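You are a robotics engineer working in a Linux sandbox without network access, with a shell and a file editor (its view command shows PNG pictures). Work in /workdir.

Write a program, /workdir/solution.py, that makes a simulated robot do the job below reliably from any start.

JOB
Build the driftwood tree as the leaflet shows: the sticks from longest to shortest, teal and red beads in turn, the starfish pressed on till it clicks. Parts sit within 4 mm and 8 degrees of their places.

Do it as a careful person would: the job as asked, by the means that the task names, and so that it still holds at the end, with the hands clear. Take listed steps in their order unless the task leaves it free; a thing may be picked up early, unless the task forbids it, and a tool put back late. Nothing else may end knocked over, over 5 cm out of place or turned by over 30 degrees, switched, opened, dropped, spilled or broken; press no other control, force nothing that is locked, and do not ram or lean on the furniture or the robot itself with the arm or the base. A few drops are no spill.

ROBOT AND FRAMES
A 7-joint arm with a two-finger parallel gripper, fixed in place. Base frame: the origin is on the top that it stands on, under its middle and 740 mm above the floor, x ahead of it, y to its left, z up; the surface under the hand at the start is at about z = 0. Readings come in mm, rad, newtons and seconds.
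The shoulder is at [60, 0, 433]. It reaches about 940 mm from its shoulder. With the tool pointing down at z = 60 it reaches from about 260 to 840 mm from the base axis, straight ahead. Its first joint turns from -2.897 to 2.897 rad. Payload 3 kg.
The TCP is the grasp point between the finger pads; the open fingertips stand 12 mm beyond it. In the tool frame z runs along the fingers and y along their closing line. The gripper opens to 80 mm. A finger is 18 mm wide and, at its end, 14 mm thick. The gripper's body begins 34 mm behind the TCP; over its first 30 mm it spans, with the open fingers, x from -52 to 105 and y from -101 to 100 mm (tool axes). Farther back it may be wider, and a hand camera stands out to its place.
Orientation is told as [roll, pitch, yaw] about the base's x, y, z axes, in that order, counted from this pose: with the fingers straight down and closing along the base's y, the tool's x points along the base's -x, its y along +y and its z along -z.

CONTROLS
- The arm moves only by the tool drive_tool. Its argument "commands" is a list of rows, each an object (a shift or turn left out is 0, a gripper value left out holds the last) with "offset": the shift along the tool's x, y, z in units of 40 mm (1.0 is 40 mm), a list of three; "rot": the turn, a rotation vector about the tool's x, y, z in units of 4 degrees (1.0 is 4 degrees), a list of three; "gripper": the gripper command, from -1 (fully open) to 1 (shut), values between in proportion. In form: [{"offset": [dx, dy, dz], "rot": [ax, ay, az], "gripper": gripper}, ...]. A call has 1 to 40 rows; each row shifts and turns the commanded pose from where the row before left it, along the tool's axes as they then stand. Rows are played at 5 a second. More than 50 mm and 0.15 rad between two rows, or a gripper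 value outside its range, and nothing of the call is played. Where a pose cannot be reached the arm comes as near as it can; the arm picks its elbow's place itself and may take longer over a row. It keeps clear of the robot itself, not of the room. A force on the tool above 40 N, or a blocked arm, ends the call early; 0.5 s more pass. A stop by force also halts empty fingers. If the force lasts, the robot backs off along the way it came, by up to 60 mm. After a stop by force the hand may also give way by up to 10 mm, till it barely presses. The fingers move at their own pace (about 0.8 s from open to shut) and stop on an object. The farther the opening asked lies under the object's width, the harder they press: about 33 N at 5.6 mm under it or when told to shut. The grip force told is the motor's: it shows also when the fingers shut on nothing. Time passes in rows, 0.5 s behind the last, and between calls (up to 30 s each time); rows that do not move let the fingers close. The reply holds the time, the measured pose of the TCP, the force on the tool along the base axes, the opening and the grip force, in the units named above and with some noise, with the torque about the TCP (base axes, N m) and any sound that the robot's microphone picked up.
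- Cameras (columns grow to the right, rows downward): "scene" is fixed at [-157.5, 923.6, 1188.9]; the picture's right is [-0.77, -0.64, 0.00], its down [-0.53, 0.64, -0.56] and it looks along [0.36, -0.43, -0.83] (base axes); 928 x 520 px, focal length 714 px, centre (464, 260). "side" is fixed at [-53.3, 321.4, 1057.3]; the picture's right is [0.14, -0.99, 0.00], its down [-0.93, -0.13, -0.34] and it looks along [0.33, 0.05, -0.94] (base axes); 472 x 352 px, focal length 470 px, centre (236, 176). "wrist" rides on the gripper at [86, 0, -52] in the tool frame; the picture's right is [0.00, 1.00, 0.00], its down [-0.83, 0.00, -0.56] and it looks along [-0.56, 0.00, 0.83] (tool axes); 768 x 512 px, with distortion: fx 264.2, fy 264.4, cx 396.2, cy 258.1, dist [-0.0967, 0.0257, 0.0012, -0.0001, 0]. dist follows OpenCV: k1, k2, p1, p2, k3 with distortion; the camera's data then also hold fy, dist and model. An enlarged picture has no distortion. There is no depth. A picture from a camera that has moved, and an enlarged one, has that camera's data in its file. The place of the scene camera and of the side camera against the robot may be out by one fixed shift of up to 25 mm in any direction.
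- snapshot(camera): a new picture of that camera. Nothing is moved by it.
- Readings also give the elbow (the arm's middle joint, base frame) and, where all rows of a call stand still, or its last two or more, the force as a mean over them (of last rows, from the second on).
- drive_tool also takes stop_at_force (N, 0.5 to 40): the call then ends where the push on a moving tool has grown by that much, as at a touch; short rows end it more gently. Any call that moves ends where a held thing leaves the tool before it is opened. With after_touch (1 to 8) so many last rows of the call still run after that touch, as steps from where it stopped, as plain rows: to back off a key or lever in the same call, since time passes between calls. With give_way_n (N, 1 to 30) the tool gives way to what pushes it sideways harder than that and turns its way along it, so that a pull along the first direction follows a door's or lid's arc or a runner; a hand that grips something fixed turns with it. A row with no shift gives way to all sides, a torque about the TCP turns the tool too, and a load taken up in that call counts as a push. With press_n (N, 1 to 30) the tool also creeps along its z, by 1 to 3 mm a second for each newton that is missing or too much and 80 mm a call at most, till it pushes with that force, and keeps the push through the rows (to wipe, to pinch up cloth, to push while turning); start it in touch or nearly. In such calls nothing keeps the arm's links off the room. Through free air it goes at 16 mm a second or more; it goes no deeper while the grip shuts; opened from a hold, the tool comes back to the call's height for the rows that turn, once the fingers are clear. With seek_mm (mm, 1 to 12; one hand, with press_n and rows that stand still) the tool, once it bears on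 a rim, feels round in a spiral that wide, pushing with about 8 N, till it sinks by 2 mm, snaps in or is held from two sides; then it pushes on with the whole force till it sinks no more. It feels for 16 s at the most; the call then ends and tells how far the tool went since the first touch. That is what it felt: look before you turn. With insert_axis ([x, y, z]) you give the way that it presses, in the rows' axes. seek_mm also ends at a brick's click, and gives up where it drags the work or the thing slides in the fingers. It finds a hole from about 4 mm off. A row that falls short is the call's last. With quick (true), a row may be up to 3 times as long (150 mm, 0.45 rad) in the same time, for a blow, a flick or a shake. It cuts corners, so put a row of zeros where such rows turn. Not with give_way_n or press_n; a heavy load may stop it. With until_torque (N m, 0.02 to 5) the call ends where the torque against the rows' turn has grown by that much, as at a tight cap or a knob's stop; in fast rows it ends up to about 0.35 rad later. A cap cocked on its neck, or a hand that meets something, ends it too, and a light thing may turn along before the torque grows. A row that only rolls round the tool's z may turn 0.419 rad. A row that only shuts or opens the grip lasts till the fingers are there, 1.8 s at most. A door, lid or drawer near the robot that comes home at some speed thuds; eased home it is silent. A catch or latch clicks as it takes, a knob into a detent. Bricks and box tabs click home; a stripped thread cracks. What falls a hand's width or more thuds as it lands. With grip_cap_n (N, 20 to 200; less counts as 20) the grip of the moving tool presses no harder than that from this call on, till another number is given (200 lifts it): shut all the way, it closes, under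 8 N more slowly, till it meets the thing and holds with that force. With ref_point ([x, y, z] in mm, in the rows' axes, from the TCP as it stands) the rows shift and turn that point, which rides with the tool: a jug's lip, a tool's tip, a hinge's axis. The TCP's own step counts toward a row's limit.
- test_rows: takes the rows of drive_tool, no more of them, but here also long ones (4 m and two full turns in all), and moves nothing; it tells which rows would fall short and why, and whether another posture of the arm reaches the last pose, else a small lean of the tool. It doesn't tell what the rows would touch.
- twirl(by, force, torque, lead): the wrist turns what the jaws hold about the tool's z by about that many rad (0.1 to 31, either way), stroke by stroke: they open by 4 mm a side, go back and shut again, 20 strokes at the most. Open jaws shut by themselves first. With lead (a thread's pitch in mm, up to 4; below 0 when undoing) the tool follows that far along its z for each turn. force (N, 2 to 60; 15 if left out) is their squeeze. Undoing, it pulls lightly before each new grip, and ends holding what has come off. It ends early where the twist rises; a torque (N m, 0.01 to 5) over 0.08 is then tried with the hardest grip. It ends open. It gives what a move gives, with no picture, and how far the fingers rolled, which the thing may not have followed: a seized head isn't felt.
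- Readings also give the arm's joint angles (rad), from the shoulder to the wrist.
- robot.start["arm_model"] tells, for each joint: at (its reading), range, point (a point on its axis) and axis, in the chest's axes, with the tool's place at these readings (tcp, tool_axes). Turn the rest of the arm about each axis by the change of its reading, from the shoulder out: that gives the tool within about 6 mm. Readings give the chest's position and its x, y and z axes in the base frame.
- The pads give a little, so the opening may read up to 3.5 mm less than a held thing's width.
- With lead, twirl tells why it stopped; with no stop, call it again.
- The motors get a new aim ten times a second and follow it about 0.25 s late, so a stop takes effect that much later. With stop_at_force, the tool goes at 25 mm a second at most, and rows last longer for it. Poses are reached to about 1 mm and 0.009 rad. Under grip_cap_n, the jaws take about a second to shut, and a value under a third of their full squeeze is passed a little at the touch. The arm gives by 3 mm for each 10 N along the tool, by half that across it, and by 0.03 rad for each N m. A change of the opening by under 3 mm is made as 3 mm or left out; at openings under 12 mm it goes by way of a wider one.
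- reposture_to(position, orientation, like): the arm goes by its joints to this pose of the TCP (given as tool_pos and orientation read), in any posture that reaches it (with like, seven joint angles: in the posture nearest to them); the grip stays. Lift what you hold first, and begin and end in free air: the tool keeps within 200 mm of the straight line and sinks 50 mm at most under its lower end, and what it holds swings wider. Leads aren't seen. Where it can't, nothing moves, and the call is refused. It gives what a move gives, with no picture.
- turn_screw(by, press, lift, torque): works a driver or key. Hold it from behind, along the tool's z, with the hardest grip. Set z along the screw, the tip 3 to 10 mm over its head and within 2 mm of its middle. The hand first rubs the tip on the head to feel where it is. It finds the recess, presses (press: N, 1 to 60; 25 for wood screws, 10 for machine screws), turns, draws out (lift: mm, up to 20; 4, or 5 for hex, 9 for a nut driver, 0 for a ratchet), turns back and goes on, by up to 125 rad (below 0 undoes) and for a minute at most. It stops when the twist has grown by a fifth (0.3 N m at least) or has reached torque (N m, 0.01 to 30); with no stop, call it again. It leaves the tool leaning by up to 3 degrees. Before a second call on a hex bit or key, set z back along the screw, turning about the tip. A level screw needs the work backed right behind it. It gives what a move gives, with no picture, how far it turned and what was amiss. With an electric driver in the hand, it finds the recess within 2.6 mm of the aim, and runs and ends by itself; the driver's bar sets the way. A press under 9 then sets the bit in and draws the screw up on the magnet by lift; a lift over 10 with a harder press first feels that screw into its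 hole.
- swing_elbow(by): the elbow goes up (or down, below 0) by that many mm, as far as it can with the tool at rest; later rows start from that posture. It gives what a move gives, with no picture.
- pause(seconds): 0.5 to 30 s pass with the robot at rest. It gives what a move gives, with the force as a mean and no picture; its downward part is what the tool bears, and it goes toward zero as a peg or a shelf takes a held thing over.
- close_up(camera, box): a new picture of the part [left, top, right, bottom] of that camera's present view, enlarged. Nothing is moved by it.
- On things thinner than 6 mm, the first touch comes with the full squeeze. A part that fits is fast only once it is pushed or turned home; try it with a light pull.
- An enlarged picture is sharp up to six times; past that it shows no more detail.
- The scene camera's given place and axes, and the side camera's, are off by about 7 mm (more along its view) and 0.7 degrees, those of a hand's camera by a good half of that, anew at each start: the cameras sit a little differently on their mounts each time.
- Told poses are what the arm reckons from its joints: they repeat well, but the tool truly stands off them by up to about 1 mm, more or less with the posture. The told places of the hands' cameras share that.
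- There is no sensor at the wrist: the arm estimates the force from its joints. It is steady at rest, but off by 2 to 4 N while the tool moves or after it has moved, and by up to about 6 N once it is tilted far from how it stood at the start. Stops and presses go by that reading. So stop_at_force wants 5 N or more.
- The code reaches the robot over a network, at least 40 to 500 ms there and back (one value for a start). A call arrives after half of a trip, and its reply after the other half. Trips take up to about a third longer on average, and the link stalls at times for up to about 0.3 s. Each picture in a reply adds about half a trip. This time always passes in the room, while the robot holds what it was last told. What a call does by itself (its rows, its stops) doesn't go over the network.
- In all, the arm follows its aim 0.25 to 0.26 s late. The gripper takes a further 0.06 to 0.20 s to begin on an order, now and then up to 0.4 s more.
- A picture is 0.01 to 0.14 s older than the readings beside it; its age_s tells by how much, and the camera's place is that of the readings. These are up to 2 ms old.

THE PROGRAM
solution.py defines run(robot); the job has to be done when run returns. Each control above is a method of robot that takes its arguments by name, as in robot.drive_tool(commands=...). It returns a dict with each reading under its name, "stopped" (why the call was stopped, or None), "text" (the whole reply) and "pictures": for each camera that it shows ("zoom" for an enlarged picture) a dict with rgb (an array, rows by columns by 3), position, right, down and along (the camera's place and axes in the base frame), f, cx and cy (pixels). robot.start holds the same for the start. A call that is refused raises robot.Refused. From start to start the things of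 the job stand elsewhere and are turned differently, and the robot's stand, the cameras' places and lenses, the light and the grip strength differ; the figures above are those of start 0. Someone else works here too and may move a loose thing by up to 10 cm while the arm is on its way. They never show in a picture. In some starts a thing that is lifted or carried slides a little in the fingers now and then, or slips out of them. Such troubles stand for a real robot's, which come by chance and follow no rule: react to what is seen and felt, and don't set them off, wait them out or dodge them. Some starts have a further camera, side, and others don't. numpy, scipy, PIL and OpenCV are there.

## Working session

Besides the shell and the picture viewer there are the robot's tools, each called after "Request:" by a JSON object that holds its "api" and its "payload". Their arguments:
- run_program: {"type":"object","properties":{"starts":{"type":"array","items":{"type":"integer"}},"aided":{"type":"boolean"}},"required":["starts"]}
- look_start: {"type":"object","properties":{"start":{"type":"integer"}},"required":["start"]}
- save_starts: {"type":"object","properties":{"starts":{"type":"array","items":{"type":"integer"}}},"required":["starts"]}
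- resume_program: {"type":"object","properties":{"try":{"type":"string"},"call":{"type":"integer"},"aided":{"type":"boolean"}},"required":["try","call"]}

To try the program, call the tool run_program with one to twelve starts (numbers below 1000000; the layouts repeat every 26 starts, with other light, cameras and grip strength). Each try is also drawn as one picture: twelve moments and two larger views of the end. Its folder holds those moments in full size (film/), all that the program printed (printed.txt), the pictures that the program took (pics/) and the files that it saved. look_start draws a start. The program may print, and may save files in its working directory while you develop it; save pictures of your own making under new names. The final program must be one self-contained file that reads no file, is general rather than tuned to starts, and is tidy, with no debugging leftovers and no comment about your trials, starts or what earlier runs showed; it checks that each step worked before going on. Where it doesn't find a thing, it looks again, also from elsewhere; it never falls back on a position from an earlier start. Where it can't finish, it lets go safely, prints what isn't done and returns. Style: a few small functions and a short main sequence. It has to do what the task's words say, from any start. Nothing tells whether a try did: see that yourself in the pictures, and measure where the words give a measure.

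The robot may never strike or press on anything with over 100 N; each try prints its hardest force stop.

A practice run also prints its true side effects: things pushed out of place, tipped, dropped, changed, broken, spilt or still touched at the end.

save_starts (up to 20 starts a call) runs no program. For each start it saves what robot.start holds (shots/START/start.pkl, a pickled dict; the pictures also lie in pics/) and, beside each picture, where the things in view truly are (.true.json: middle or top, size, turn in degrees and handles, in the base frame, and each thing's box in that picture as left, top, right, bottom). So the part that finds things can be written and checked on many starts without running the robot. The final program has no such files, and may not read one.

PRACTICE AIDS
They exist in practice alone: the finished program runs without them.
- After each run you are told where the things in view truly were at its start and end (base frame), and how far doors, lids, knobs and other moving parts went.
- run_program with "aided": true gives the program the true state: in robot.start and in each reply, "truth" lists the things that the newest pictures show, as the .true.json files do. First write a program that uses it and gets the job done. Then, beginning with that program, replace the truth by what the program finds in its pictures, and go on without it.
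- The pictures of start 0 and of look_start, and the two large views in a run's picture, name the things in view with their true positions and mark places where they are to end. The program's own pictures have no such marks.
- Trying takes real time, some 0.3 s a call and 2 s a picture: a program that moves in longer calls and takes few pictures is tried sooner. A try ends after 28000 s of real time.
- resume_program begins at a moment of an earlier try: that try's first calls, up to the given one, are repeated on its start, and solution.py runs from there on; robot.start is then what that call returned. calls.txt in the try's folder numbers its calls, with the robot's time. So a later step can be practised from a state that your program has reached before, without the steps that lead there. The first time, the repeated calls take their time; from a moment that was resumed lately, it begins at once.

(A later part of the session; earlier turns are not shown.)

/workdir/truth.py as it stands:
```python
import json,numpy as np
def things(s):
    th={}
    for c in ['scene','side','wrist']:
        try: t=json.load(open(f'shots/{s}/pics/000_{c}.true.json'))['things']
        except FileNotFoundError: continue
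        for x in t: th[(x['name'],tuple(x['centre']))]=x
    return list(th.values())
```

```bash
        corners = pose[:3, 3] + [(0, 0, 0), (0, 0, lift), (*(shift * 55 / max(norm(shift), 55)), lift + 3), (*shift, 200)]
        corners = [*corners, top[:3, 3]]
        poses = np.array([frame(point, pose[:3, :3]) for point in along(corners, 14)[1:]])
        costs, angles = pose_costs(chain, poses, points, rate, joints=joints)
        if np.isfinite(costs).all() and np.abs(np.diff(angles, axis=0)).max() < 0.3 and polar(top)[1] > 295:
            return [frame(corner, pose[:3, :3]) for corner in corners], angles[-1]
    return None


def table_options(chain, rate, spots, grasp_costs):
    """The ways to stand the hand over one of the spots with one of the grasps, the best first."""
    options = []
    for grasp, extra in grasp_costs:
        if np.isfinite(extra):
            poses = np.array([spot.pose() for spot in spots]) @ inv(grasp.hold)
            costs, angles = pose_costs(chain, poses, hand_points(grasp.opening()), rate)
            options += zip(costs + grasp.cost + extra, spots, [grasp] * len(spots), poses, angles)
    for cost, spot, grasp, pose, joints in sorted(options, key=lambda option: option[0])[:40]:
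        way = np.isfinite(cost) and way_up(chain, rate, spot, grasp, pose, joints)
        if way:
            yield spot, grasp, *way


def lookouts(pose, part):
    """Two poses beside the one that holds the part over the rod's tip; the camera sees the tip from both."""
    over = raised(pose, pose[2, 3] + ROD_TOP + 14 - (pose @ part)[2, 3])
    return [over @ frame(side * Y) for side in (-42, 42)]


def rod_options(chain, table, part, direction):
    """A function that gives a grasp's best cost, tool pose and joint angles for letting go on the rod."""
    rate, arm_rate, seat = table.crowding(part, True), table.crowding(part), table.tops()[-1]
    if part.kind == "stick":
        yaws, extra = direction + FAN[part.length] + np.array([0, 180]), 0
    else:
        yaws = direction + np.arange(0, 360, 15 if part.kind == "star" else 30)
        extra = 8 * (np.abs(wrap(yaws - direction - 90, 180)) > 1) * (part.kind == "star")

    def best(grasp):
        hand = hand_points(grasp.width)
        around = carry(inv(grasp.hold), np.concatenate([hand, [(0, 0, -200)]]))
        depth = np.min(around[norm(around[:, :2]) < 6.5, 2], initial=300) - 6
        z = seat if part.kind == "star" else max(seat + 0.7, ROD_TOP - depth)
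        poses = np.array([frame(at_height(table.stand.xy, z), turn("z", yaw)) for yaw in yaws]) @ inv(grasp.hold)
        poses = np.array([[pose, *lookouts(pose, grasp.hold), raised(pose)] for pose in poses]).reshape(-1, 4, 4)
        points = np.concatenate([hand, carry(grasp.hold, part_points(part))])
        costs, angles = pose_costs(chain, poses, points, rate, arm_rate)
        costs = costs.reshape(-1, 4).max(1) + extra + (z - seat) / 70
        costs[np.ptp(angles.reshape(-1, 4, 7), axis=1).max(1) > 1.3] = np.inf
        return costs.min(), poses[4 * costs.argmin()], angles[4 * costs.argmin() + 3]
    return best


def best_direction(chain, table):
    """The direction for the sticks that is easy to build and overhangs the fewest loose parts."""
    def cost(direction):
        tree = replace(table.stand, kind="stick", length=max(FAN))
        fan = np.concatenate([along(replace(tree, length=length, yaw=direction + angle).bulk()[0], 10)
                              for length, angle in FAN.items()])
        total = sum(4 * np.exp((45 - norm(fan - part.xy).min()) / 20) for part in table.parts if part.kind != "trunk")
        for part in table.parts:
            if part.kind == "star" or part.length in list(FAN)[:3]:
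                best = rod_options(chain, table, part, direction)
                usual = [grasp for grasp in grasps(part) if not grasp.blind and grasp.cost < 0.3][-3:]
                total += min(20, *(best(grasp)[0] for grasp in usual))
        return total
    return min(range(0, 180, 12), key=cost)


def free_spots(table, part):
    """Places on open wood, within easy reach, to put a part down."""
    taken = table.clutter + table.PLATE + table.drawn([other.bulk() for other in table.parts if other is not part])
    room = ndimage.distance_transform_edt(taken == 0) * table.CELL
    room = np.minimum(np.minimum(room, norm(table.GRID - table.stand.xy) - 130), 110)
    score = room - np.abs(norm(table.GRID - SHOULDER) - 450) / 6 - 1000 * (room < 30) - 1000 * (table.GRID[..., 0] < 0)
    spots = []
    for _ in range(8):
        xy = table.GRID.reshape(-1, 2)[score.argmax()]
        score[norm(table.GRID - xy) < 50] = -np.inf
        yaws = bearing(xy - SHOULDER) + np.arange(-90, 91 if part.lying else 270, 30)
        spots += [replace(part, xy=xy, yaw=yaw) for yaw in yaws]
    return spots


E
cat > src/h_main.py <<'E'
# ---------------------------------------------------------------- the steps

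def survey(arm, table):
    """Looks over the whole table, from other places too if something is missing."""
    pairs = []
    arm.grip(80)
    for distance, first in ((470, -99), (600, -82), (370, -82)):
        azimuths = np.arange(first, 100, 33) * (1 if polar(arm.pose)[0] < 0 else -1)
        for azimuth, yaw in zip(azimuths, (90, -90) * 4):
            arm.travel(posed(azimuth, distance, yaw, 22, 410))
            left = arm.view()
            arm.go(arm.pose @ frame(40 * Y))
            pairs.append((left, arm.view()))
        arm.mount = arm.mount if table.tree else true_mount([Plan(view.mounted(np.eye(4))) for pair in pairs for view in pair])
        pairs = [[view.mounted(arm.mount) for view in pair] for pair in pairs]
        points = np.concatenate([relief(*pair) for pair in pairs])
        if table.take_stock([Plan(view) for pair in pairs for view in pair], points):
            return
    if not table.stand:
        raise Trouble("the stand was not found")


def look_at(arm, table, part):
    """Looks at a part and its surroundings from above."""
    azimuth, distance = polar(part.pose())[:2]
    arm.travel(posed(azimuth, np.clip(distance, 350, 660), 90 if polar(arm.pose)[2] > -20 else -90, 22, 365))
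    plan = Plan(arm.view())
    table.refresh(plan)
    star = part.kind == "star" and star_in([plan], part.xy, 150)
    if star:
        part.xy, part.yaw, part.lying = star.xy, star.yaw, star.lying


def measured(arm, part, grasp, spot):
    """The spot on the table as a close view shows it, or None if the part is not there."""
    pose = spot.pose()
    if part.kind == "star":
        view = arm.close_view(carry(pose, 30 * Z)[0], 50)
        pose, share = fit([view], star_outline, pose, np.array([4, 4, 0.3, 3, 3, 6]), (4, 2, 1))
        yaw = bearing(pose[:2, 2 if part.lying else 0])
        return replace(spot, xy=pose[:2, 3], yaw=yaw) if share > 0.4 else None
    height = HEIGHT[part.kind]
    view = arm.close_view(at_height(spot.xy, height), 22)
    pose = hole_fit(view, pose, height, HOLE_RADIUS, np.array([5, 5, 10, 0, 0, 0]))
    if pose is None or abs(pose[2, 3]) > 0.12 * (view.eye[2] - height):
        return None
    mouth = carry(pose, height * Z)[0]
    grasp.hole_radius = HOLE_RADIUS * (view.eye[2] - height) / (view.eye[2] - mouth[2])
    return replace(spot, xy=view.onto(mouth, height))


def first_reachable(arm, options):
    """Goes over the first option whose way down the robot itself also accepts."""
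    for _, (spot, grasp, way, joints) in zip(range(8), options):
        arm.travel(way[-1], joints)
        if arm.reaches(*way[::-1]):
            return spot, grasp, way
    return None


def pick(arm, table, part, grasp_costs):
    """Takes the part and lifts it; gives the grasp, or None if none of them fits."""
    chosen = first_reachable(arm, table_options(arm.chain, table.crowding(part), turned(part), grasp_costs))
    if not chosen:
        return None
    spot, grasp, way = chosen
    arm.grip(80)
    look = frame((way[2] + 0.4 * (way[3] - way[2]))[:3, 3], way[0][:3, :3])
    arm.go(way[3], look)
    seen = measured(arm, part, grasp, spot)
    if not seen or norm(seen.xy - spot.xy) > 7:
        arm.go(*way[3:])
        part.xy = (seen or part).xy
        raise Trouble(f"the {part.kind} is not where it was seen")
    way[:3] = [seen.pose() @ inv(spot.pose()) @ pose for pose in way[:3]]
    arm.grip(grasp.opening())
    try:
        arm.go(way[2])
        arm.settle(way[1])
        if not arm.move(way[0], stop_at_force=8) and arm.pose[2, 3] > way[0][2, 3] + 2.5:
            raise Trouble(f"the fingers met something above the {part.kind}")
        before = arm.pose
        arm.grip(0)
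        if abs(arm.gap - grasp.width + 1.5) > 5:
            arm.grip(grasp.opening())
            raise Trouble(f"the fingers did not close on the {part.kind}")
        grasp = replace(grasp, hold=inv(before) @ seen.pose(), width=arm.gap)
    finally:
        arm.go(*way[1:], step=25)
    return grasp


def put_down(arm, table, part, grasp):
    """Lays the held part on free wood."""
    options = table_options(arm.chain, table.crowding(part), free_spots(table, part), [(grasp, 0)])
    chosen = first_reachable(arm, options)
    if not chosen:
        raise Trouble(f"there is no room to put the {part.kind} down")
    spot, _, way = chosen
    arm.go(way[3])
    arm.move(*way[2::-1], stop_at_force=7)
    arm.grip(grasp.opening())
    part.xy, part.yaw = spot.xy, spot.yaw
    arm.go(*[pose for pose in way[1:] if pose[2, 3] > arm.pose[2, 3]])


def held(arm, part, grasp):
    """The grasp as a close view shows it now."""
    pose, height = arm.pose @ grasp.hold, HEIGHT[part.kind]
    if part.kind == "star":
        view = arm.close_view(carry(pose, 20 * Z)[0], 42)
        pose, share = fit([view], star_outline, pose, np.array([3, 3, 3, 4, 4, 4]), (4, 2, 1, 0.6))
        pose = pose if share > 0.25 else None
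    else:
        view = arm.close_view(carry(pose, height * Z)[0], 20)
        pose = hole_fit(view, pose, height, grasp.hole_radius, np.array([3, 3, 2, 0, 0, 0]))
    if pose is None or arm.gap < grasp.width - 5:
        raise Trouble(f"the {part.kind} has slipped")
    return replace(grasp, hold=inv(arm.pose) @ pose)


def find_rod(arm, table, pose, grasp):
    """Measures the rod's tip from both sides of the held part."""
    views = []
    for lookout in lookouts(pose, grasp.hold):
        arm.go(lookout)
        views.append(arm.close_view(at_height(table.stand.xy, ROD_TOP - 10), 28))
    xy = rod_fit(views, table.stand.xy, max(table.tops()[-1] + 4, 245))
    if xy is None:
        raise Trouble("the rod is not where it was seen")
    table.stand.xy = xy


def enter(arm, table, part, grasp, pose):
    """Feels the part's hole onto the rod's tip; gives the grasp that did it."""
    yaw = bearing((pose @ grasp.hold)[:2, 0])
    for nudge in (0, 0), (0, 0), *(2.2 * heading(np.arange(0, 360, 60))):
        grasp = held(arm, part, grasp)
        over = frame(at_height(table.stand.xy + nudge, ROD_TOP + 5), turn("z", yaw)) @ inv(grasp.hold)
        arm.go(raised(over, over[2, 3] + 7))
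        arm.settle(over)
        if arm.move(raised(over, over[2, 3] - 13), stop_at_force=7) or (arm.pose @ grasp.hold)[2, 3] < ROD_TOP - 5:
            return grasp
        arm.go(raised(arm.pose, over[2, 3] + 7))
    raise Trouble(f"the {part.kind} does not go onto the rod")


def press(arm, seat):
    """Pushes the starfish down until it clicks."""
    for _ in range(14):
        if "click" in str(arm.reply.get("heard")):
            return True
        if arm.reply["wrist_force"][2] > 36 or arm.pose[2, 3] < seat - 8:
            break
        arm.move(raised(arm.pose, arm.pose[2, 3] - 1.5))
    return False


def thread(arm, table, part, grasp):
    """Puts the held part on the rod and lowers it as far as the hand can follow."""
    cost, pose, joints = rod_options(arm.chain, table, part, table.direction)(grasp)
    if not np.isfinite(cost):
        raise Trouble(f"the hand cannot bring the {part.kind} to the rod")
    arm.travel(raised(pose), joints)
    lowest = (pose @ grasp.hold)[2, 3]
    find_rod(arm, table, pose, held(arm, part, grasp))
    grasp = enter(arm, table, part, grasp, pose)
    z = arm.pose[2, 3] + lowest - (arm.pose @ grasp.hold)[2, 3]
    if part.kind == "star":
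        if not press(arm, z):
            raise Trouble("the starfish does not click")
    else:
        arm.move(raised(arm.pose, z), stop_at_force=12)
    arm.grip(80 if part.kind == "star" else grasp.opening())
    table.parts.remove(part)
    table.tree.append(replace(part, yaw=bearing((arm.pose @ grasp.hold)[:2, 0]), lying=False))
    arm.go(raised(arm.pose), step=25)


def add(arm, table, kind, length):
    """One try at one step of the leaflet."""
    fitting = [part for part in table.parts if (part.kind, part.length) == (kind, length)]
    if not fitting:
        raise Trouble(f"the {kind} was not found")
    part = min(fitting, key=lambda part: norm(part.xy - table.stand.xy))
    look_at(arm, table, part)
    best = rod_options(arm.chain, table, part, table.direction)
    grasp = pick(arm, table, part, [(grasp, best(grasp)[0]) for grasp in grasps(part) if not grasp.blind])
    if grasp:
        return thread(arm, table, part, grasp)
    grasp = pick(arm, table, part, [(grasp, 0) for grasp in grasps(part)])
    if not grasp:
        raise Trouble(f"the hand does not fit around the {kind}")
    put_down(arm, table, part, grasp)


def run(robot):
    arm, table = Arm(robot), Table()
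    survey(arm, table)
    table.direction = best_direction(arm.chain, table)
    for _ in range(24):
        if len(table.tree) == len(STEPS):
            return
        add(arm, table, *STEPS[len(table.tree)])
E
python3 - <<'E'
s=open('/workdir/src/b_view.py').read()
s=s.replace('''    def project(''','''    def mounted(self, mount):
        return View(self.picture, self.gap, mount)

    def project(''')
open('/workdir/src/b_view.py','w').write(s)
E
cat > src/debug.py <<'E'


# ---- dev logging (not part of the final program)
import pickle, time, traceback
LOG = {"views": [], "calls": []}
OUT = open("debug.txt", "w")
ARM = []
def short(x):
    if isinstance(x, Part): return f"<{x.kind}{int(x.length) or ''} {np.round(x.xy,1)} {x.yaw:.0f}{' lying' if x.lying else ''}>"
    if isinstance(x, Grasp):
        t = inv(x.hold); return f"<grasp at {np.round(t[:3,3],1)} rv {np.round(Rotation.from_matrix(DOWN@t[:3,:3]).as_rotvec(degrees=True),1)} w {x.width:.1f} r {x.hole_radius:.2f}>"
    if isinstance(x, np.ndarray) and x.shape == (4, 4): return f"<pose {np.round(x[:3,3],1)} {np.round(polar(x)[2:4])}>"
    if isinstance(x, np.ndarray): return str(np.round(x, 2))
    if isinstance(x, (tuple, list)): return "(" + ", ".join(map(short, x[:6])) + ")"
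    if isinstance(x, float): return f"{x:.2f}"
    return str(x)[:90] if isinstance(x, (str, int, bool, np.bool_, type(None))) else ""
def say(*a):
    print(f"{ARM[0].reply['clock'] if ARM else 0:7.1f}", *a, file=OUT, flush=True)
def traced(name, keep=False):
    f = globals()[name]
    def g(*a, **k):
        t = time.process_time()
        try:
            r = f(*a, **k)
        except Trouble as e:
            say(name, "TROUBLE", e); raise
        say(name, short([x for x in a if isinstance(x, (Part, str))]), "->", short(r), f"[{time.process_time()-t:.1f}s, view {len(LOG['views'])-1}]")
        return r
    globals()[name] = g
for _n in ("survey", "true_mount", "best_direction", "look_at", "measured", "first_reachable", "pick", "put_down", "held", "rod_fit", "enter", "press", "thread", "add", "star_in", "sits"):
    if _n in globals(): traced(_n)
_fit = fit
def fit(views, shape, pose, slack, reaches):
    r = _fit(views, shape, pose, slack, reaches)
    say("   fit share %.2f shift %s turn %s" % (r[1], np.round((r[0]-pose)[:3,3],2), np.round(Rotation.from_matrix(r[0][:3,:3]@pose[:3,:3].T).as_rotvec(degrees=True),1)))
    LOG["calls"].append(("fit", len(LOG["views"]) - 1, len(views), pose, r[0], [v.project(seen_outline(shape, r[0], v)[0]) for v in views]))
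    return r
def _keep(f):
    def g(self, *a):
        v = f(self, *a); p = dict(v.picture); p["rgb"] = cv2.imencode(".jpg", p["rgb"], [1, 97])[1]
        LOG["views"].append((p, v.gap, self.mount, self.pose)); return v
    return g
Arm.view, Arm.close_view = _keep(Arm.view), _keep(Arm.close_view)
_note = Arm.note
def note(self, reply):
    ARM[:] = [self]; _note(self, reply)
    if reply.get("stopped") or reply.get("heard") or "short" in reply["text"]:
        say("   reply", reply.get("stopped"), reply.get("heard"), reply["tool_pos"], reply["wrist_force"], reply["finger_gap"], [l for l in reply["text"].split("\n") if "short" in l][:1])
Arm.note = note
_stock = Table.take_stock
def take_stock(self, *a):
    r = _stock(self, *a); say("stock", r, short(self.stand), " ".join(map(short, self.parts))); LOG["clutter"] = self.clutter; return r
Table.take_stock = take_stock
_run = run
def run(robot):
    try:
        _run(robot)
    except Exception:
        say(traceback.format_exc()); print(traceback.format_exc()[-400:])
    finally:
        LOG["start"] = {k: v for k, v in robot.start.items() if k != "pictures"}
        pickle.dump(LOG, open("log.pkl", "wb"))
E
cat > build.sh <<'E'
cat src/[a-z]_*.py > solution.py
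[ "$1" = dev ] && cat src/debug.py >> solution.py
python3 -c "import ast;ast.parse(open('solution.py').read())"
E
cat > t.py <<'E'
from dev import *
import time,sys
from multiprocessing import Pool
C=code('h')
def job(s):
    pics=load2(s); M=true_mount(C,s,pics[::2])
    V=[C.View(p,80,M) for r,p in pics]
    T=C.Table(); t=time.time()
    ok=T.take_stock([C.Plan(v) for v in V],np.concatenate([C.relief(a,b) for a,b in zip(V[::2],V[1::2])]))
    pickle.dump((T.parts,T.stand,T.clutter),open(f'view/table{s}.pkl','wb'))
    tr=truth_parts(s); e=[];y=[]
    for p in T.parts+[T.stand]:
        if p.kind=='star': continue
        k,xy,t_=min(tr,key=lambda q:C.norm(q[1]-p.xy)); e.append(C.norm(xy-p.xy))
        assert k==p.kind and (k!='stick' or abs(t_['size'][0]-p.length)<4),(s,p)
        if k=='stick': y.append(C.wrap(p.yaw-t_['yaw'],180))
    H=np.maximum(T.clutter,T.drawn([p.bulk() for p in T.parts+[T.stand]])+20*(T.drawn([p.bulk() for p in T.parts])>0)*5)[::2,::2]
    return f"{s} {ok} n {len(T.parts)} err {max(e[:-1]):.1f} stand {e[-1]:.1f} yaw {np.round(y)} t {time.time()-t:.0f}",cv2.applyColorMap(np.uint8(H*255/340),cv2.COLORMAP_JET)[60:,30:-30,::-1]
cv2.setNumThreads(1)
out=[]
with Pool(2) as p:
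    for r,im in p.imap(job,list(range(12))): print(r); out.append(im)
show('a',out,4)
E
time OMP_NUM_THREADS=1 python3 t.py
```

```text
0 False n 15 err 1.2 stand 1.7 yaw [ 1.  1. -1.  4. -2.  5.] t 29
1 True n 16 err 0.7 stand 2.7 yaw [ 2. -1.  3. -2.  2. -3.  3.] t 26
2 True n 16 err 1.1 stand 3.5 yaw [ 1. -2.  1. -2.  4. -3.  5.] t 26
3 True n 16 err 1.0 stand 0.5 yaw [ 1. -0.  0. -2.  4. -4.  1.] t 36
4 True n 16 err 0.7 stand 2.7 yaw [ 2. -2.  1. -2.  3. -3.  5.] t 38
5 True n 16 err 0.9 stand 1.8 yaw [-0. -1.  2. -1.  4. -4.  3.] t 40
6 True n 16 err 0.7 stand 2.5 yaw [ 1.  1.  1. -2.  3. -3.  2.] t 36
7 True n 16 err 1.2 stand 2.0 yaw [ 2. -1.  1. -2.  3. -3.  2.] t 26
8 True n 16 err 1.2 stand 1.3 yaw [ 1. -2.  2. -2.  3. -4.  5.] t 26
9 False n 15 err 0.9 stand 2.1 yaw [ 1. -1. -2.  3. -4.  3.] t 25
10 True n 16 err 1.6 stand 2.5 yaw [ 1. -2.  1. -1.  3. -3.  3.] t 28
11 True n 16 err 0.7 stand 1.4 yaw [ 1. -2.  1. -2.  3. -4.  5.] t 27
real	3m34.631s
user	6m38.475s
sys	0m16.827s
```

View /workdir/view/a.png

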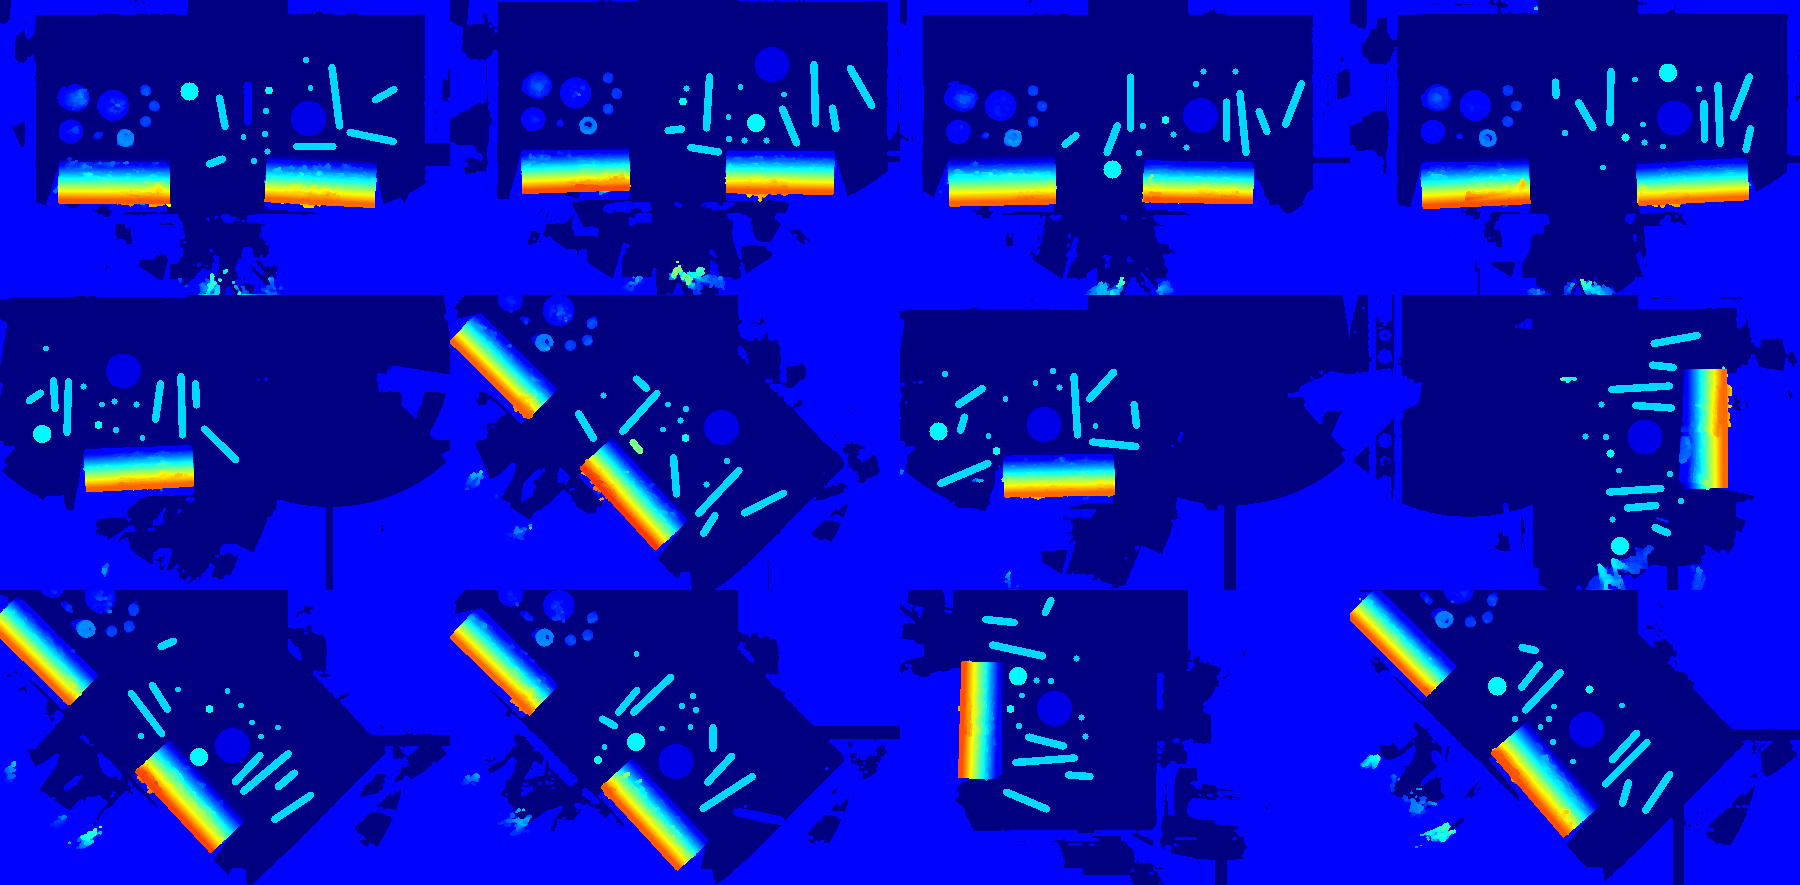

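```bash
cd /workdir && ls && wc -l src/*.py && cat build.sh && cat dev.py
```

```text
build.sh
collect.py
cur.py
dev.py
kin.py
lib0.py
mont.py
pics
rect.py
rows.pkl
runs
shots
solution.py
src
start0
t.py
topview.py
truth.py
view
  119 src/a_head.py
   81 src/b_view.py
   88 src/c_parts.py
  123 src/d_fit.py
   62 src/debug.py
  137 src/e_table.py
  144 src/f_arm.py
  176 src/g_plan.py
  204 src/h_main.py
 1134 total
cat src/[a-z]_*.py > solution.py
[ "$1" = dev ] && cat src/debug.py >> solution.py
python3 -c "import ast;ast.parse(open('solution.py').read())"
import glob,pickle,cv2,numpy as np
from truth import things
def load(s):
    return pickle.load(open(sorted(glob.glob(f'runs/0{{}}_start{s}/log.pkl'.format('[01][089]')))[0],'rb'))
def project(p,P):
    d=P-p['position']; z=np.maximum(d@p['along'],1e-3); x=d@p['right']/z; y=d@p['down']/z
    if 'dist' in p:
        k1,k2,p1,p2,_=p['dist']; r=x*x+y*y; k=1+k1*r+k2*r*r
        x,y=x*k+2*p1*x*y+p2*(r+2*x*x), y*k+p1*(r+2*y*y)+2*p2*x*y
    return np.stack([x*p['f']+p['cx'],y*p.get('fy',p['f'])+p['cy']],-1)
def flat(p,c,half,res,z=0):
    g=np.arange(-half,half+res/2,res); X,Y=np.meshgrid(c[0]+g,c[1]+g,indexing='ij')
    uv=project(p,np.stack([X,Y,0*X+z],-1)).astype('f4')
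    return cv2.remap(p['rgb'],uv[...,0],uv[...,1],cv2.INTER_CUBIC)
def show(name,ims,cols):
    ims=list(ims)
    while len(ims)%cols: ims.append(ims[0]*0)
    im=np.vstack([np.hstack(ims[i:i+cols]) for i in range(0,len(ims),cols)])
    cv2.imwrite(f'view/{name}.png',im[...,::-1] if im.ndim==3 else im)
def code(upto='z'):
    ns={'__name__':'__main__'}
    src=''.join(open(f).read() for f in sorted(glob.glob('src/[a-z]_*.py')) if f[4]<=upto)
    open('cur.py','w').write(src)
    import importlib,cur; importlib.reload(cur); return cur
def load2(s):
    return pickle.load(open(sorted(glob.glob(f'runs/*_start{s}/log.pkl'),key=lambda f:f[5:8] not in PAIRS)[0],'rb'))
PAIRS=('010','011','012')
def truth_parts(s):
    out=[]
    for t in things(s):
        n=t['name']; k={'stone tree stand':'stand','trunk piece':'trunk','driftwood stick':'stick','teal bead':'teal','red bead':'red'}.get(n)
        if k: out.append((k,np.array(t['centre'][:2],float),t))
    return out
def true_mount(C,s,pics):
    T=[t for t in truth_parts(s) if t[0]!='stand']; V=[C.View(p,80,np.eye(4)) for r,p in pics]; obs=[]
    for v in V:
        for q in C.parts_in(C.Plan(v)):
            d=[np.linalg.norm(q.xy-t[1]) for t in T]; i=np.argmin(d)
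            if d[i]<22 and T[i][0]==q.kind: obs.append((v,v.project(np.r_[q.xy,C.HEIGHT[q.kind]]),np.r_[T[i][1],C.HEIGHT[q.kind]]))
    def res(m):
        for v in V: M=v.told@C.frame(m[:3],C.spin(m[3:])); v.eye,v.axes=M[:3,3],M[:3,:3]
        return np.concatenate([v.project(P)-uv for v,uv,P in obs])
    m=C.least_squares(res,np.zeros(6),loss='soft_l1',f_scale=.5).x
    return C.frame(m[:3],C.spin(m[3:]))
def six(M):
    from scipy.spatial.transform import Rotation as R
    return np.round(np.r_[M[:3,3],R.from_matrix(M[:3,:3]).as_rotvec(degrees=True)],2)
def ray(v,uv):
    p=v.picture; d=v.axes@np.array([(uv[0]+.5-p['cx'])/p['f'],(uv[1]+.5-p['cy'])/p['f'],1]); return v.eye,d/np.linalg.norm(d)
def tri(rs):
    A=sum(np.eye(3)-np.outer(d,d) for e,d in rs); b=sum((np.eye(3)-np.outer(d,d))@e for e,d in rs); return np.linalg.solve(A,b)
```

```bash
cd /workdir && cat src/a_head.py src/b_view.py src/c_parts.py
```

```text
"""Builds the driftwood tree: trunk, sticks and beads in turn, starfish on top.

Lengths are in mm and angles in degrees, joint angles aside. A pose is a 4 x 4
matrix in the base frame. A part's own frame lies at the lower mouth of its hole,
with z along the hole and x along a stick or across the starfish's plane.
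"""
from dataclasses import dataclass, replace
from itertools import product

import cv2
import numpy as np
from numpy.linalg import inv
from scipy import ndimage
from scipy.optimize import least_squares
from scipy.spatial.transform import Rotation

# The kit in the leaflet's order: FAN maps the sticks' lengths to their angles from above.
FAN = {258: 2, 228: 23, 198: -18, 168: 13, 138: -20, 108: 15, 78: -3}
BEADS = ("teal", "red") * 3 + ("teal",)
STEPS = [("trunk", 0), *(step for length, bead in zip(FAN, BEADS) for step in (("stick", length), (bead, 0))),
         ("star", 0)]
HEIGHT = {"stand": 35.0, "trunk": 28.0, "stick": 15.0, "teal": 13.2, "red": 13.2, "star": 68.0}
WIDTH = {"stand": 140.0, "trunk": 31.0, "stick": 28.0, "teal": 22.0, "red": 22.0, "star": 68.0}
TINT = {"stick": (-0.25, -0.28, 0.1), "trunk": (-0.14, -0.22, -0.11),
        "teal": (-0.83, -0.37, 0.02), "red": (0.48, -0.25, -0.03)}
HOLE_RADIUS, ROD_RADIUS, ROD_TOP = 4.0, 3.0, 275.0

X, Y, Z = np.eye(3)
DOWN = np.diag([-1.0, 1.0, -1.0])
SHOULDER = np.array([60.0, 0.0])


class Trouble(Exception):
    """A step did not work."""


# ---------------------------------------------------------------- geometry

def turn(axis, degrees):
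    return Rotation.from_euler(axis, degrees, degrees=True).as_matrix()


def spin(vector):
    return Rotation.from_rotvec(vector, degrees=True).as_matrix()


def facing(yaw, tilt):
    """A tool orientation; a positive tilt raises the camera's side of the hand."""
    return turn("z", yaw) @ DOWN @ turn("y", tilt)


def frame(position, rotation=np.eye(3)):
    return np.vstack([np.column_stack([rotation, position]), [0, 0, 0, 1]])


def carry(pose, points):
    return points @ np.swapaxes(pose[..., :3, :3], -1, -2) + pose[..., None, :3, 3]


def heading(degrees):
    return np.stack([np.cos(np.radians(degrees)), np.sin(np.radians(degrees))], -1)


def bearing(vector):
    return np.degrees(np.arctan2(vector[..., 1], vector[..., 0]))


def wrap(degrees, period=360):
    return (degrees + period / 2) % period - period / 2


def at_height(xy, z):
    xy, z = np.broadcast_arrays(xy, np.asarray(z)[..., None])
    return np.concatenate([xy, z[..., :1]], -1)


def norm(vectors):
    return np.linalg.norm(vectors, axis=-1)


def unit(vectors):
    return vectors / norm(vectors)[..., None]


def square(middle, half, step):
    """A grid of points around the middle."""
    ticks = np.arange(-half, half + step / 2, step)
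    return middle + np.stack(np.meshgrid(ticks, ticks, indexing="ij"), -1)


def along(corners, step):
    """Points on the line through the corners, at most a step apart."""
    corners = np.array(corners, float)
    legs = [np.linspace(a, b, int(norm(b - a) / step) + 1, False) for a, b in zip(corners, corners[1:])]
    return np.concatenate(legs + [corners[-1:]])


@dataclass(eq=False)
class Part:
    """A thing of the kit; the starfish may also lie on its face, leaning on its flange."""
    kind: str
    xy: np.ndarray
    yaw: float = 0.0
    length: float = 0.0
    lying: bool = False

    def pose(self, z=0.0):
        return frame(at_height(self.xy, z + 12.8 * self.lying), turn("z", self.yaw) @ turn("y", 99 * self.lying))

    def bulk(self):
        """The room that it takes: two ends, a radius around the line between them, and a height."""
        ahead, across, radius = heading(self.yaw), heading(self.yaw + 90), WIDTH[self.kind] / 2
        if self.lying:
            return self.xy + np.outer([32, 33], ahead), radius + 1, 26
        if self.kind == "star":
            return self.xy + np.outer([-21, 21], across), 13, HEIGHT["star"]
        return self.xy + np.outer([-1, 1], ahead) * max(self.length / 2 - 11, 0), radius, HEIGHT[self.kind]


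# ---------------------------------------------------------------- pictures

class View:
    """A wrist picture; mount is the camera's true pose against its told one."""
    LENS = frame([87, 0, -53], turn("y", -34.22) @ turn("z", 90))

    def __init__(self, picture, gap, mount):
        self.picture, self.gap = picture, gap
        self.told = frame(picture["position"], np.stack([picture[k] for k in ("right", "down", "along")], 1))
        self.tool = self.told @ inv(self.LENS)
        self.axes, self.eye = (self.told @ mount)[:3, :3], (self.told @ mount)[:3, 3]
        self.rgb = picture["rgb"].astype(np.float32)

    def mounted(self, mount):
        return View(self.picture, self.gap, mount)

    def project(self, points):
        p, local = self.picture, (points - self.eye) @ self.axes
        x, y = np.clip(np.moveaxis(local[..., :2] / np.maximum(local[..., 2:], 1), -1, 0), -3, 3)
        k1, k2, p1, p2, k3 = p.get("dist", np.zeros(5))
        r = x * x + y * y
        x, y = x * k + 2 * p1 * x * y + p2 * (r + 2 * x * x), y * k + 2 * p2 * x * y + p1 * (r + 2 * y * y)
        return np.stack([x * p["f"] + p["cx"], y * p.get("fy", p["f"]) + p["cy"]], -1) - 0.5

    def colours(self, points):
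        uv = self.project(points).astype(np.float32).reshape(-1, points.shape[-2], 2)
        return cv2.remap(self.rgb, uv, None, cv2.INTER_LINEAR, borderMode=cv2.BORDER_REPLICATE).reshape(points.shape)

    def logs(self, points):
        return np.log(self.colours(points) + 6)

    def sees(self, points):
        """Whether the points lie in the picture and are not hidden by the hand."""
        uv = self.project(points)
        seen = ((uv > 1) & (uv < np.array(self.rgb.shape[1::-1]) - 2)).all(-1)
        eye, rays = self.LENS[:3, 3], (points - self.eye) @ self.tool[:3, :3]
        for face in (10, 0, -10):
            hit = eye + rays * ((face - eye[0]) / np.minimum(rays[..., :1], -1e-3))
            out, z = np.abs(hit[..., 1]) - self.gap / 2, hit[..., 2]
            seen &= (z > -31) & ~((z < 16) & (out > -4) & (out < 20 + 0.7 * np.maximum(-z, 0)))
        return seen

    def onto(self, points, z):
        """Where the rays through the points meet the height z."""
        rays = points - self.eye
        return (self.eye + rays * ((z - self.eye[2]) / rays[..., 2])[..., None])[..., :2]


def tint(colours):
    """Red against green, green against blue, and a little of the brightness."""
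    return colours @ np.float32([[1, 0, 0.1], [-1, 1, 0.1], [0, -1, 0.1]])


class Plan:
    """A view laid flat on the table, with each spot's tint against that of the wood."""
    STEP, LEVEL = 1.5, 14.0

    def __init__(self, view):
        reach = 1.25 * view.eye[2] + 60
        self.view, self.xy = view, square(view.eye[:2], reach, self.STEP)
        points = at_height(self.xy, self.LEVEL)
        self.seen = view.sees(points) & (norm(self.xy - view.eye[:2]) < reach)
        logs = view.logs(points)
        self.light, tints = logs.mean(-1), cv2.GaussianBlur(tint(logs), (0, 0), 0.7)
        warmth = tints[..., :2].sum(-1)
        wood = np.median(tints[self.seen & (warmth > np.percentile(warmth[self.seen], 92) - 0.25)], 0)
        near = np.float32(self.seen & (norm((tints - wood)[..., :2]) < 0.2))[..., None]
        spread = cv2.blur(np.dstack([(tints - wood) * near, near]), (61, 61))
        self.tint = tints - wood - spread[..., :3] / (spread[..., 3:] + 0.02)
        self.wood = self.seen & (norm(self.tint[..., :2]) < 0.19)

    def at(self, layer, xy):
        index = np.clip(np.rint((xy - self.xy[0, 0]) / self.STEP).astype(int), 0, len(self.xy) - 1)
        return layer[index[..., 0], index[..., 1]]

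    def behind(self, layer, points):
        """The layer's values where points in space appear."""
        return self.at(layer, self.view.onto(points, self.LEVEL))


# ---------------------------------------------------------------- finding the parts

def hollowness(light, step):
    """By how much each spot of a grid is darker than all of a ring around it."""
    ring = np.rint(heading(np.arange(0, 360, 30)) * 6.8 / step).astype(int)
    return np.min([np.roll(light, shift, (0, 1)) for shift in ring], 0) - light


def dark_spots(plan):
    """The middles of all spots that are dark like a hole."""
    depth = hollowness(cv2.GaussianBlur(plan.light, (0, 0), 0.8), plan.STEP)
    peaks = (depth == ndimage.maximum_filter(depth, 9)) & (depth > 0.4) & plan.seen
    for xy in plan.xy[peaks & (cv2.blur(np.float32(plan.wood), (41, 41)) > 0.2)]:
        patch = square(xy, 6, plan.STEP)
        weight = np.maximum(plan.at(depth, patch) - 0.4 * plan.at(depth, xy), 0)
        yield np.tensordot(weight, patch) / weight.sum()


def greyish(plan, xy):
    return (norm(plan.at(plan.tint, xy)[..., :2] - TINT["stick"][:2]) < 0.19) & plan.at(plan.seen, xy)


def stick_at(plan, xy):
    """Direction and length of the stick that has its hole here, or None."""
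    yaws, out = np.arange(0, 360, 2), np.arange(9, 150, 1.5)
    ahead, across = heading(yaws)[:, None, None], heading(yaws + 90)[:, None, None]
    strips = xy + ahead * out[:, None, None] + across * np.array([-5, 0, 5])[:, None]
    share = ndimage.uniform_filter1d(greyish(plan, strips).mean(-1), 5, axis=1)
    run = np.cumprod(share > 0.3, 1)
    both = (run * share).sum(1).reshape(2, -1)
    best = np.argmax(ndimage.gaussian_filter1d(both.min(0) + 0.3 * both.max(0), 1.5, mode="wrap"))
    ends = out[0] + 1.5 * run.sum(1)[[best, best + 90]]
    sides = xy + ahead[best] * np.linspace(-1, 1, 15)[:, None, None] * ends.min() + across[best] * [[-22], [22]]
    if ends.min() < 30 or plan.at(plan.wood, sides).mean() < 0.5:
        return None
    body = square(0, ends.min() - 6, plan.STEP).reshape(-1, 2)
    body = body[np.abs(body @ heading(yaws[best] + 90)) < 19]
    body = body[greyish(plan, xy + body)]
    length = ends.sum() - 4 if np.ptp(ends) < 12 else 0
    return (bearing(np.linalg.eigh(np.cov(body.T))[1][:, 1]), length) if length < 280 else None


def parts_in(plan):
    """The trunk, beads and sticks that a picture shows; a length of 0 is not known."""
    ring, found = heading(np.arange(0, 360, 20)), []
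    for xy in dark_spots(plan):
        tints = plan.at(plan.tint, xy + 7 * ring)
        misfit = {kind: np.median(norm(tints - TINT[kind])) / norm(np.array(TINT[kind])) for kind in TINT}
        kind = min(misfit, key=misfit.get)
        if misfit[kind] > 0.5:
            continue
        if kind == "stick":
            shape = stick_at(plan, xy)
        else:
            shape = (0, 0) if plan.at(plan.wood, xy + (WIDTH[kind] / 2 + 10) * ring).mean() > 0.5 else None
        if shape:
            found.append(Part(kind, plan.view.onto(at_height(xy, plan.LEVEL), HEIGHT[kind]), *shape))
    return found


def stand_in(plan):
    """The stone as a pale disc with wood around it, or None."""
    grey = np.float32(plan.seen & (norm(plan.tint - TINT["stick"]) < 0.2))[::2, ::2]
    size = (plan.view.eye[2] - plan.LEVEL) / (plan.view.eye[2] - HEIGHT["stand"])
    radius = norm(square(0, 105 * size, 2 * plan.STEP)) / size
    disc, rim, ring = (np.float32(mask / mask.sum()) for mask in
                       (radius < 66, (radius > 70) & (radius < 76), (radius > 85) & (radius < 100)))
    wood = cv2.filter2D(np.float32(plan.wood[::2, ::2]), -1, ring)
    score = (cv2.filter2D(grey, -1, disc) - 0.3 * cv2.filter2D(grey, -1, rim)) * (wood > 0.45)
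    xy = plan.xy[::2, ::2].reshape(-1, 2)[score.argmax()]
    near = score.max() > 0.7 and norm(xy - plan.view.eye[:2]) < 0.8 * plan.view.eye[2]
    return Part("stand", plan.view.onto(at_height(xy, plan.LEVEL), HEIGHT["stand"])) if near else None


def relief(left, right):
    """Points above the table, from two views that lie side by side."""
    base, focal = right.eye - left.eye, 240
    ahead = left.axes[:, 2] - base * (left.axes[:, 2] @ base) / (base @ base)
    axes = np.stack([base, np.cross(ahead, base), ahead])
    v, u = np.mgrid[-270:270, -480:420] / focal
    rays = np.dstack([u, v, np.ones_like(u)]) @ unit(axes)
    images = [np.uint8(np.clip(view.logs(view.eye + 100 * rays) * 70 - 140, 0, 255)) for view in (left, right)]
    matcher = cv2.StereoSGBM_create(0, 80, 5, 600, 4800, 1, 63, 15, 120, 1, cv2.STEREO_SGBM_MODE_HH)
    shift = matcher.compute(*images) / 16
    points = left.eye + rays * (focal * norm(base) / np.maximum(shift, 1))[..., None]
    return points[(points[..., 2] > 45) & (points[..., 2] < 330) & left.sees(points) & right.sees(points)]
```

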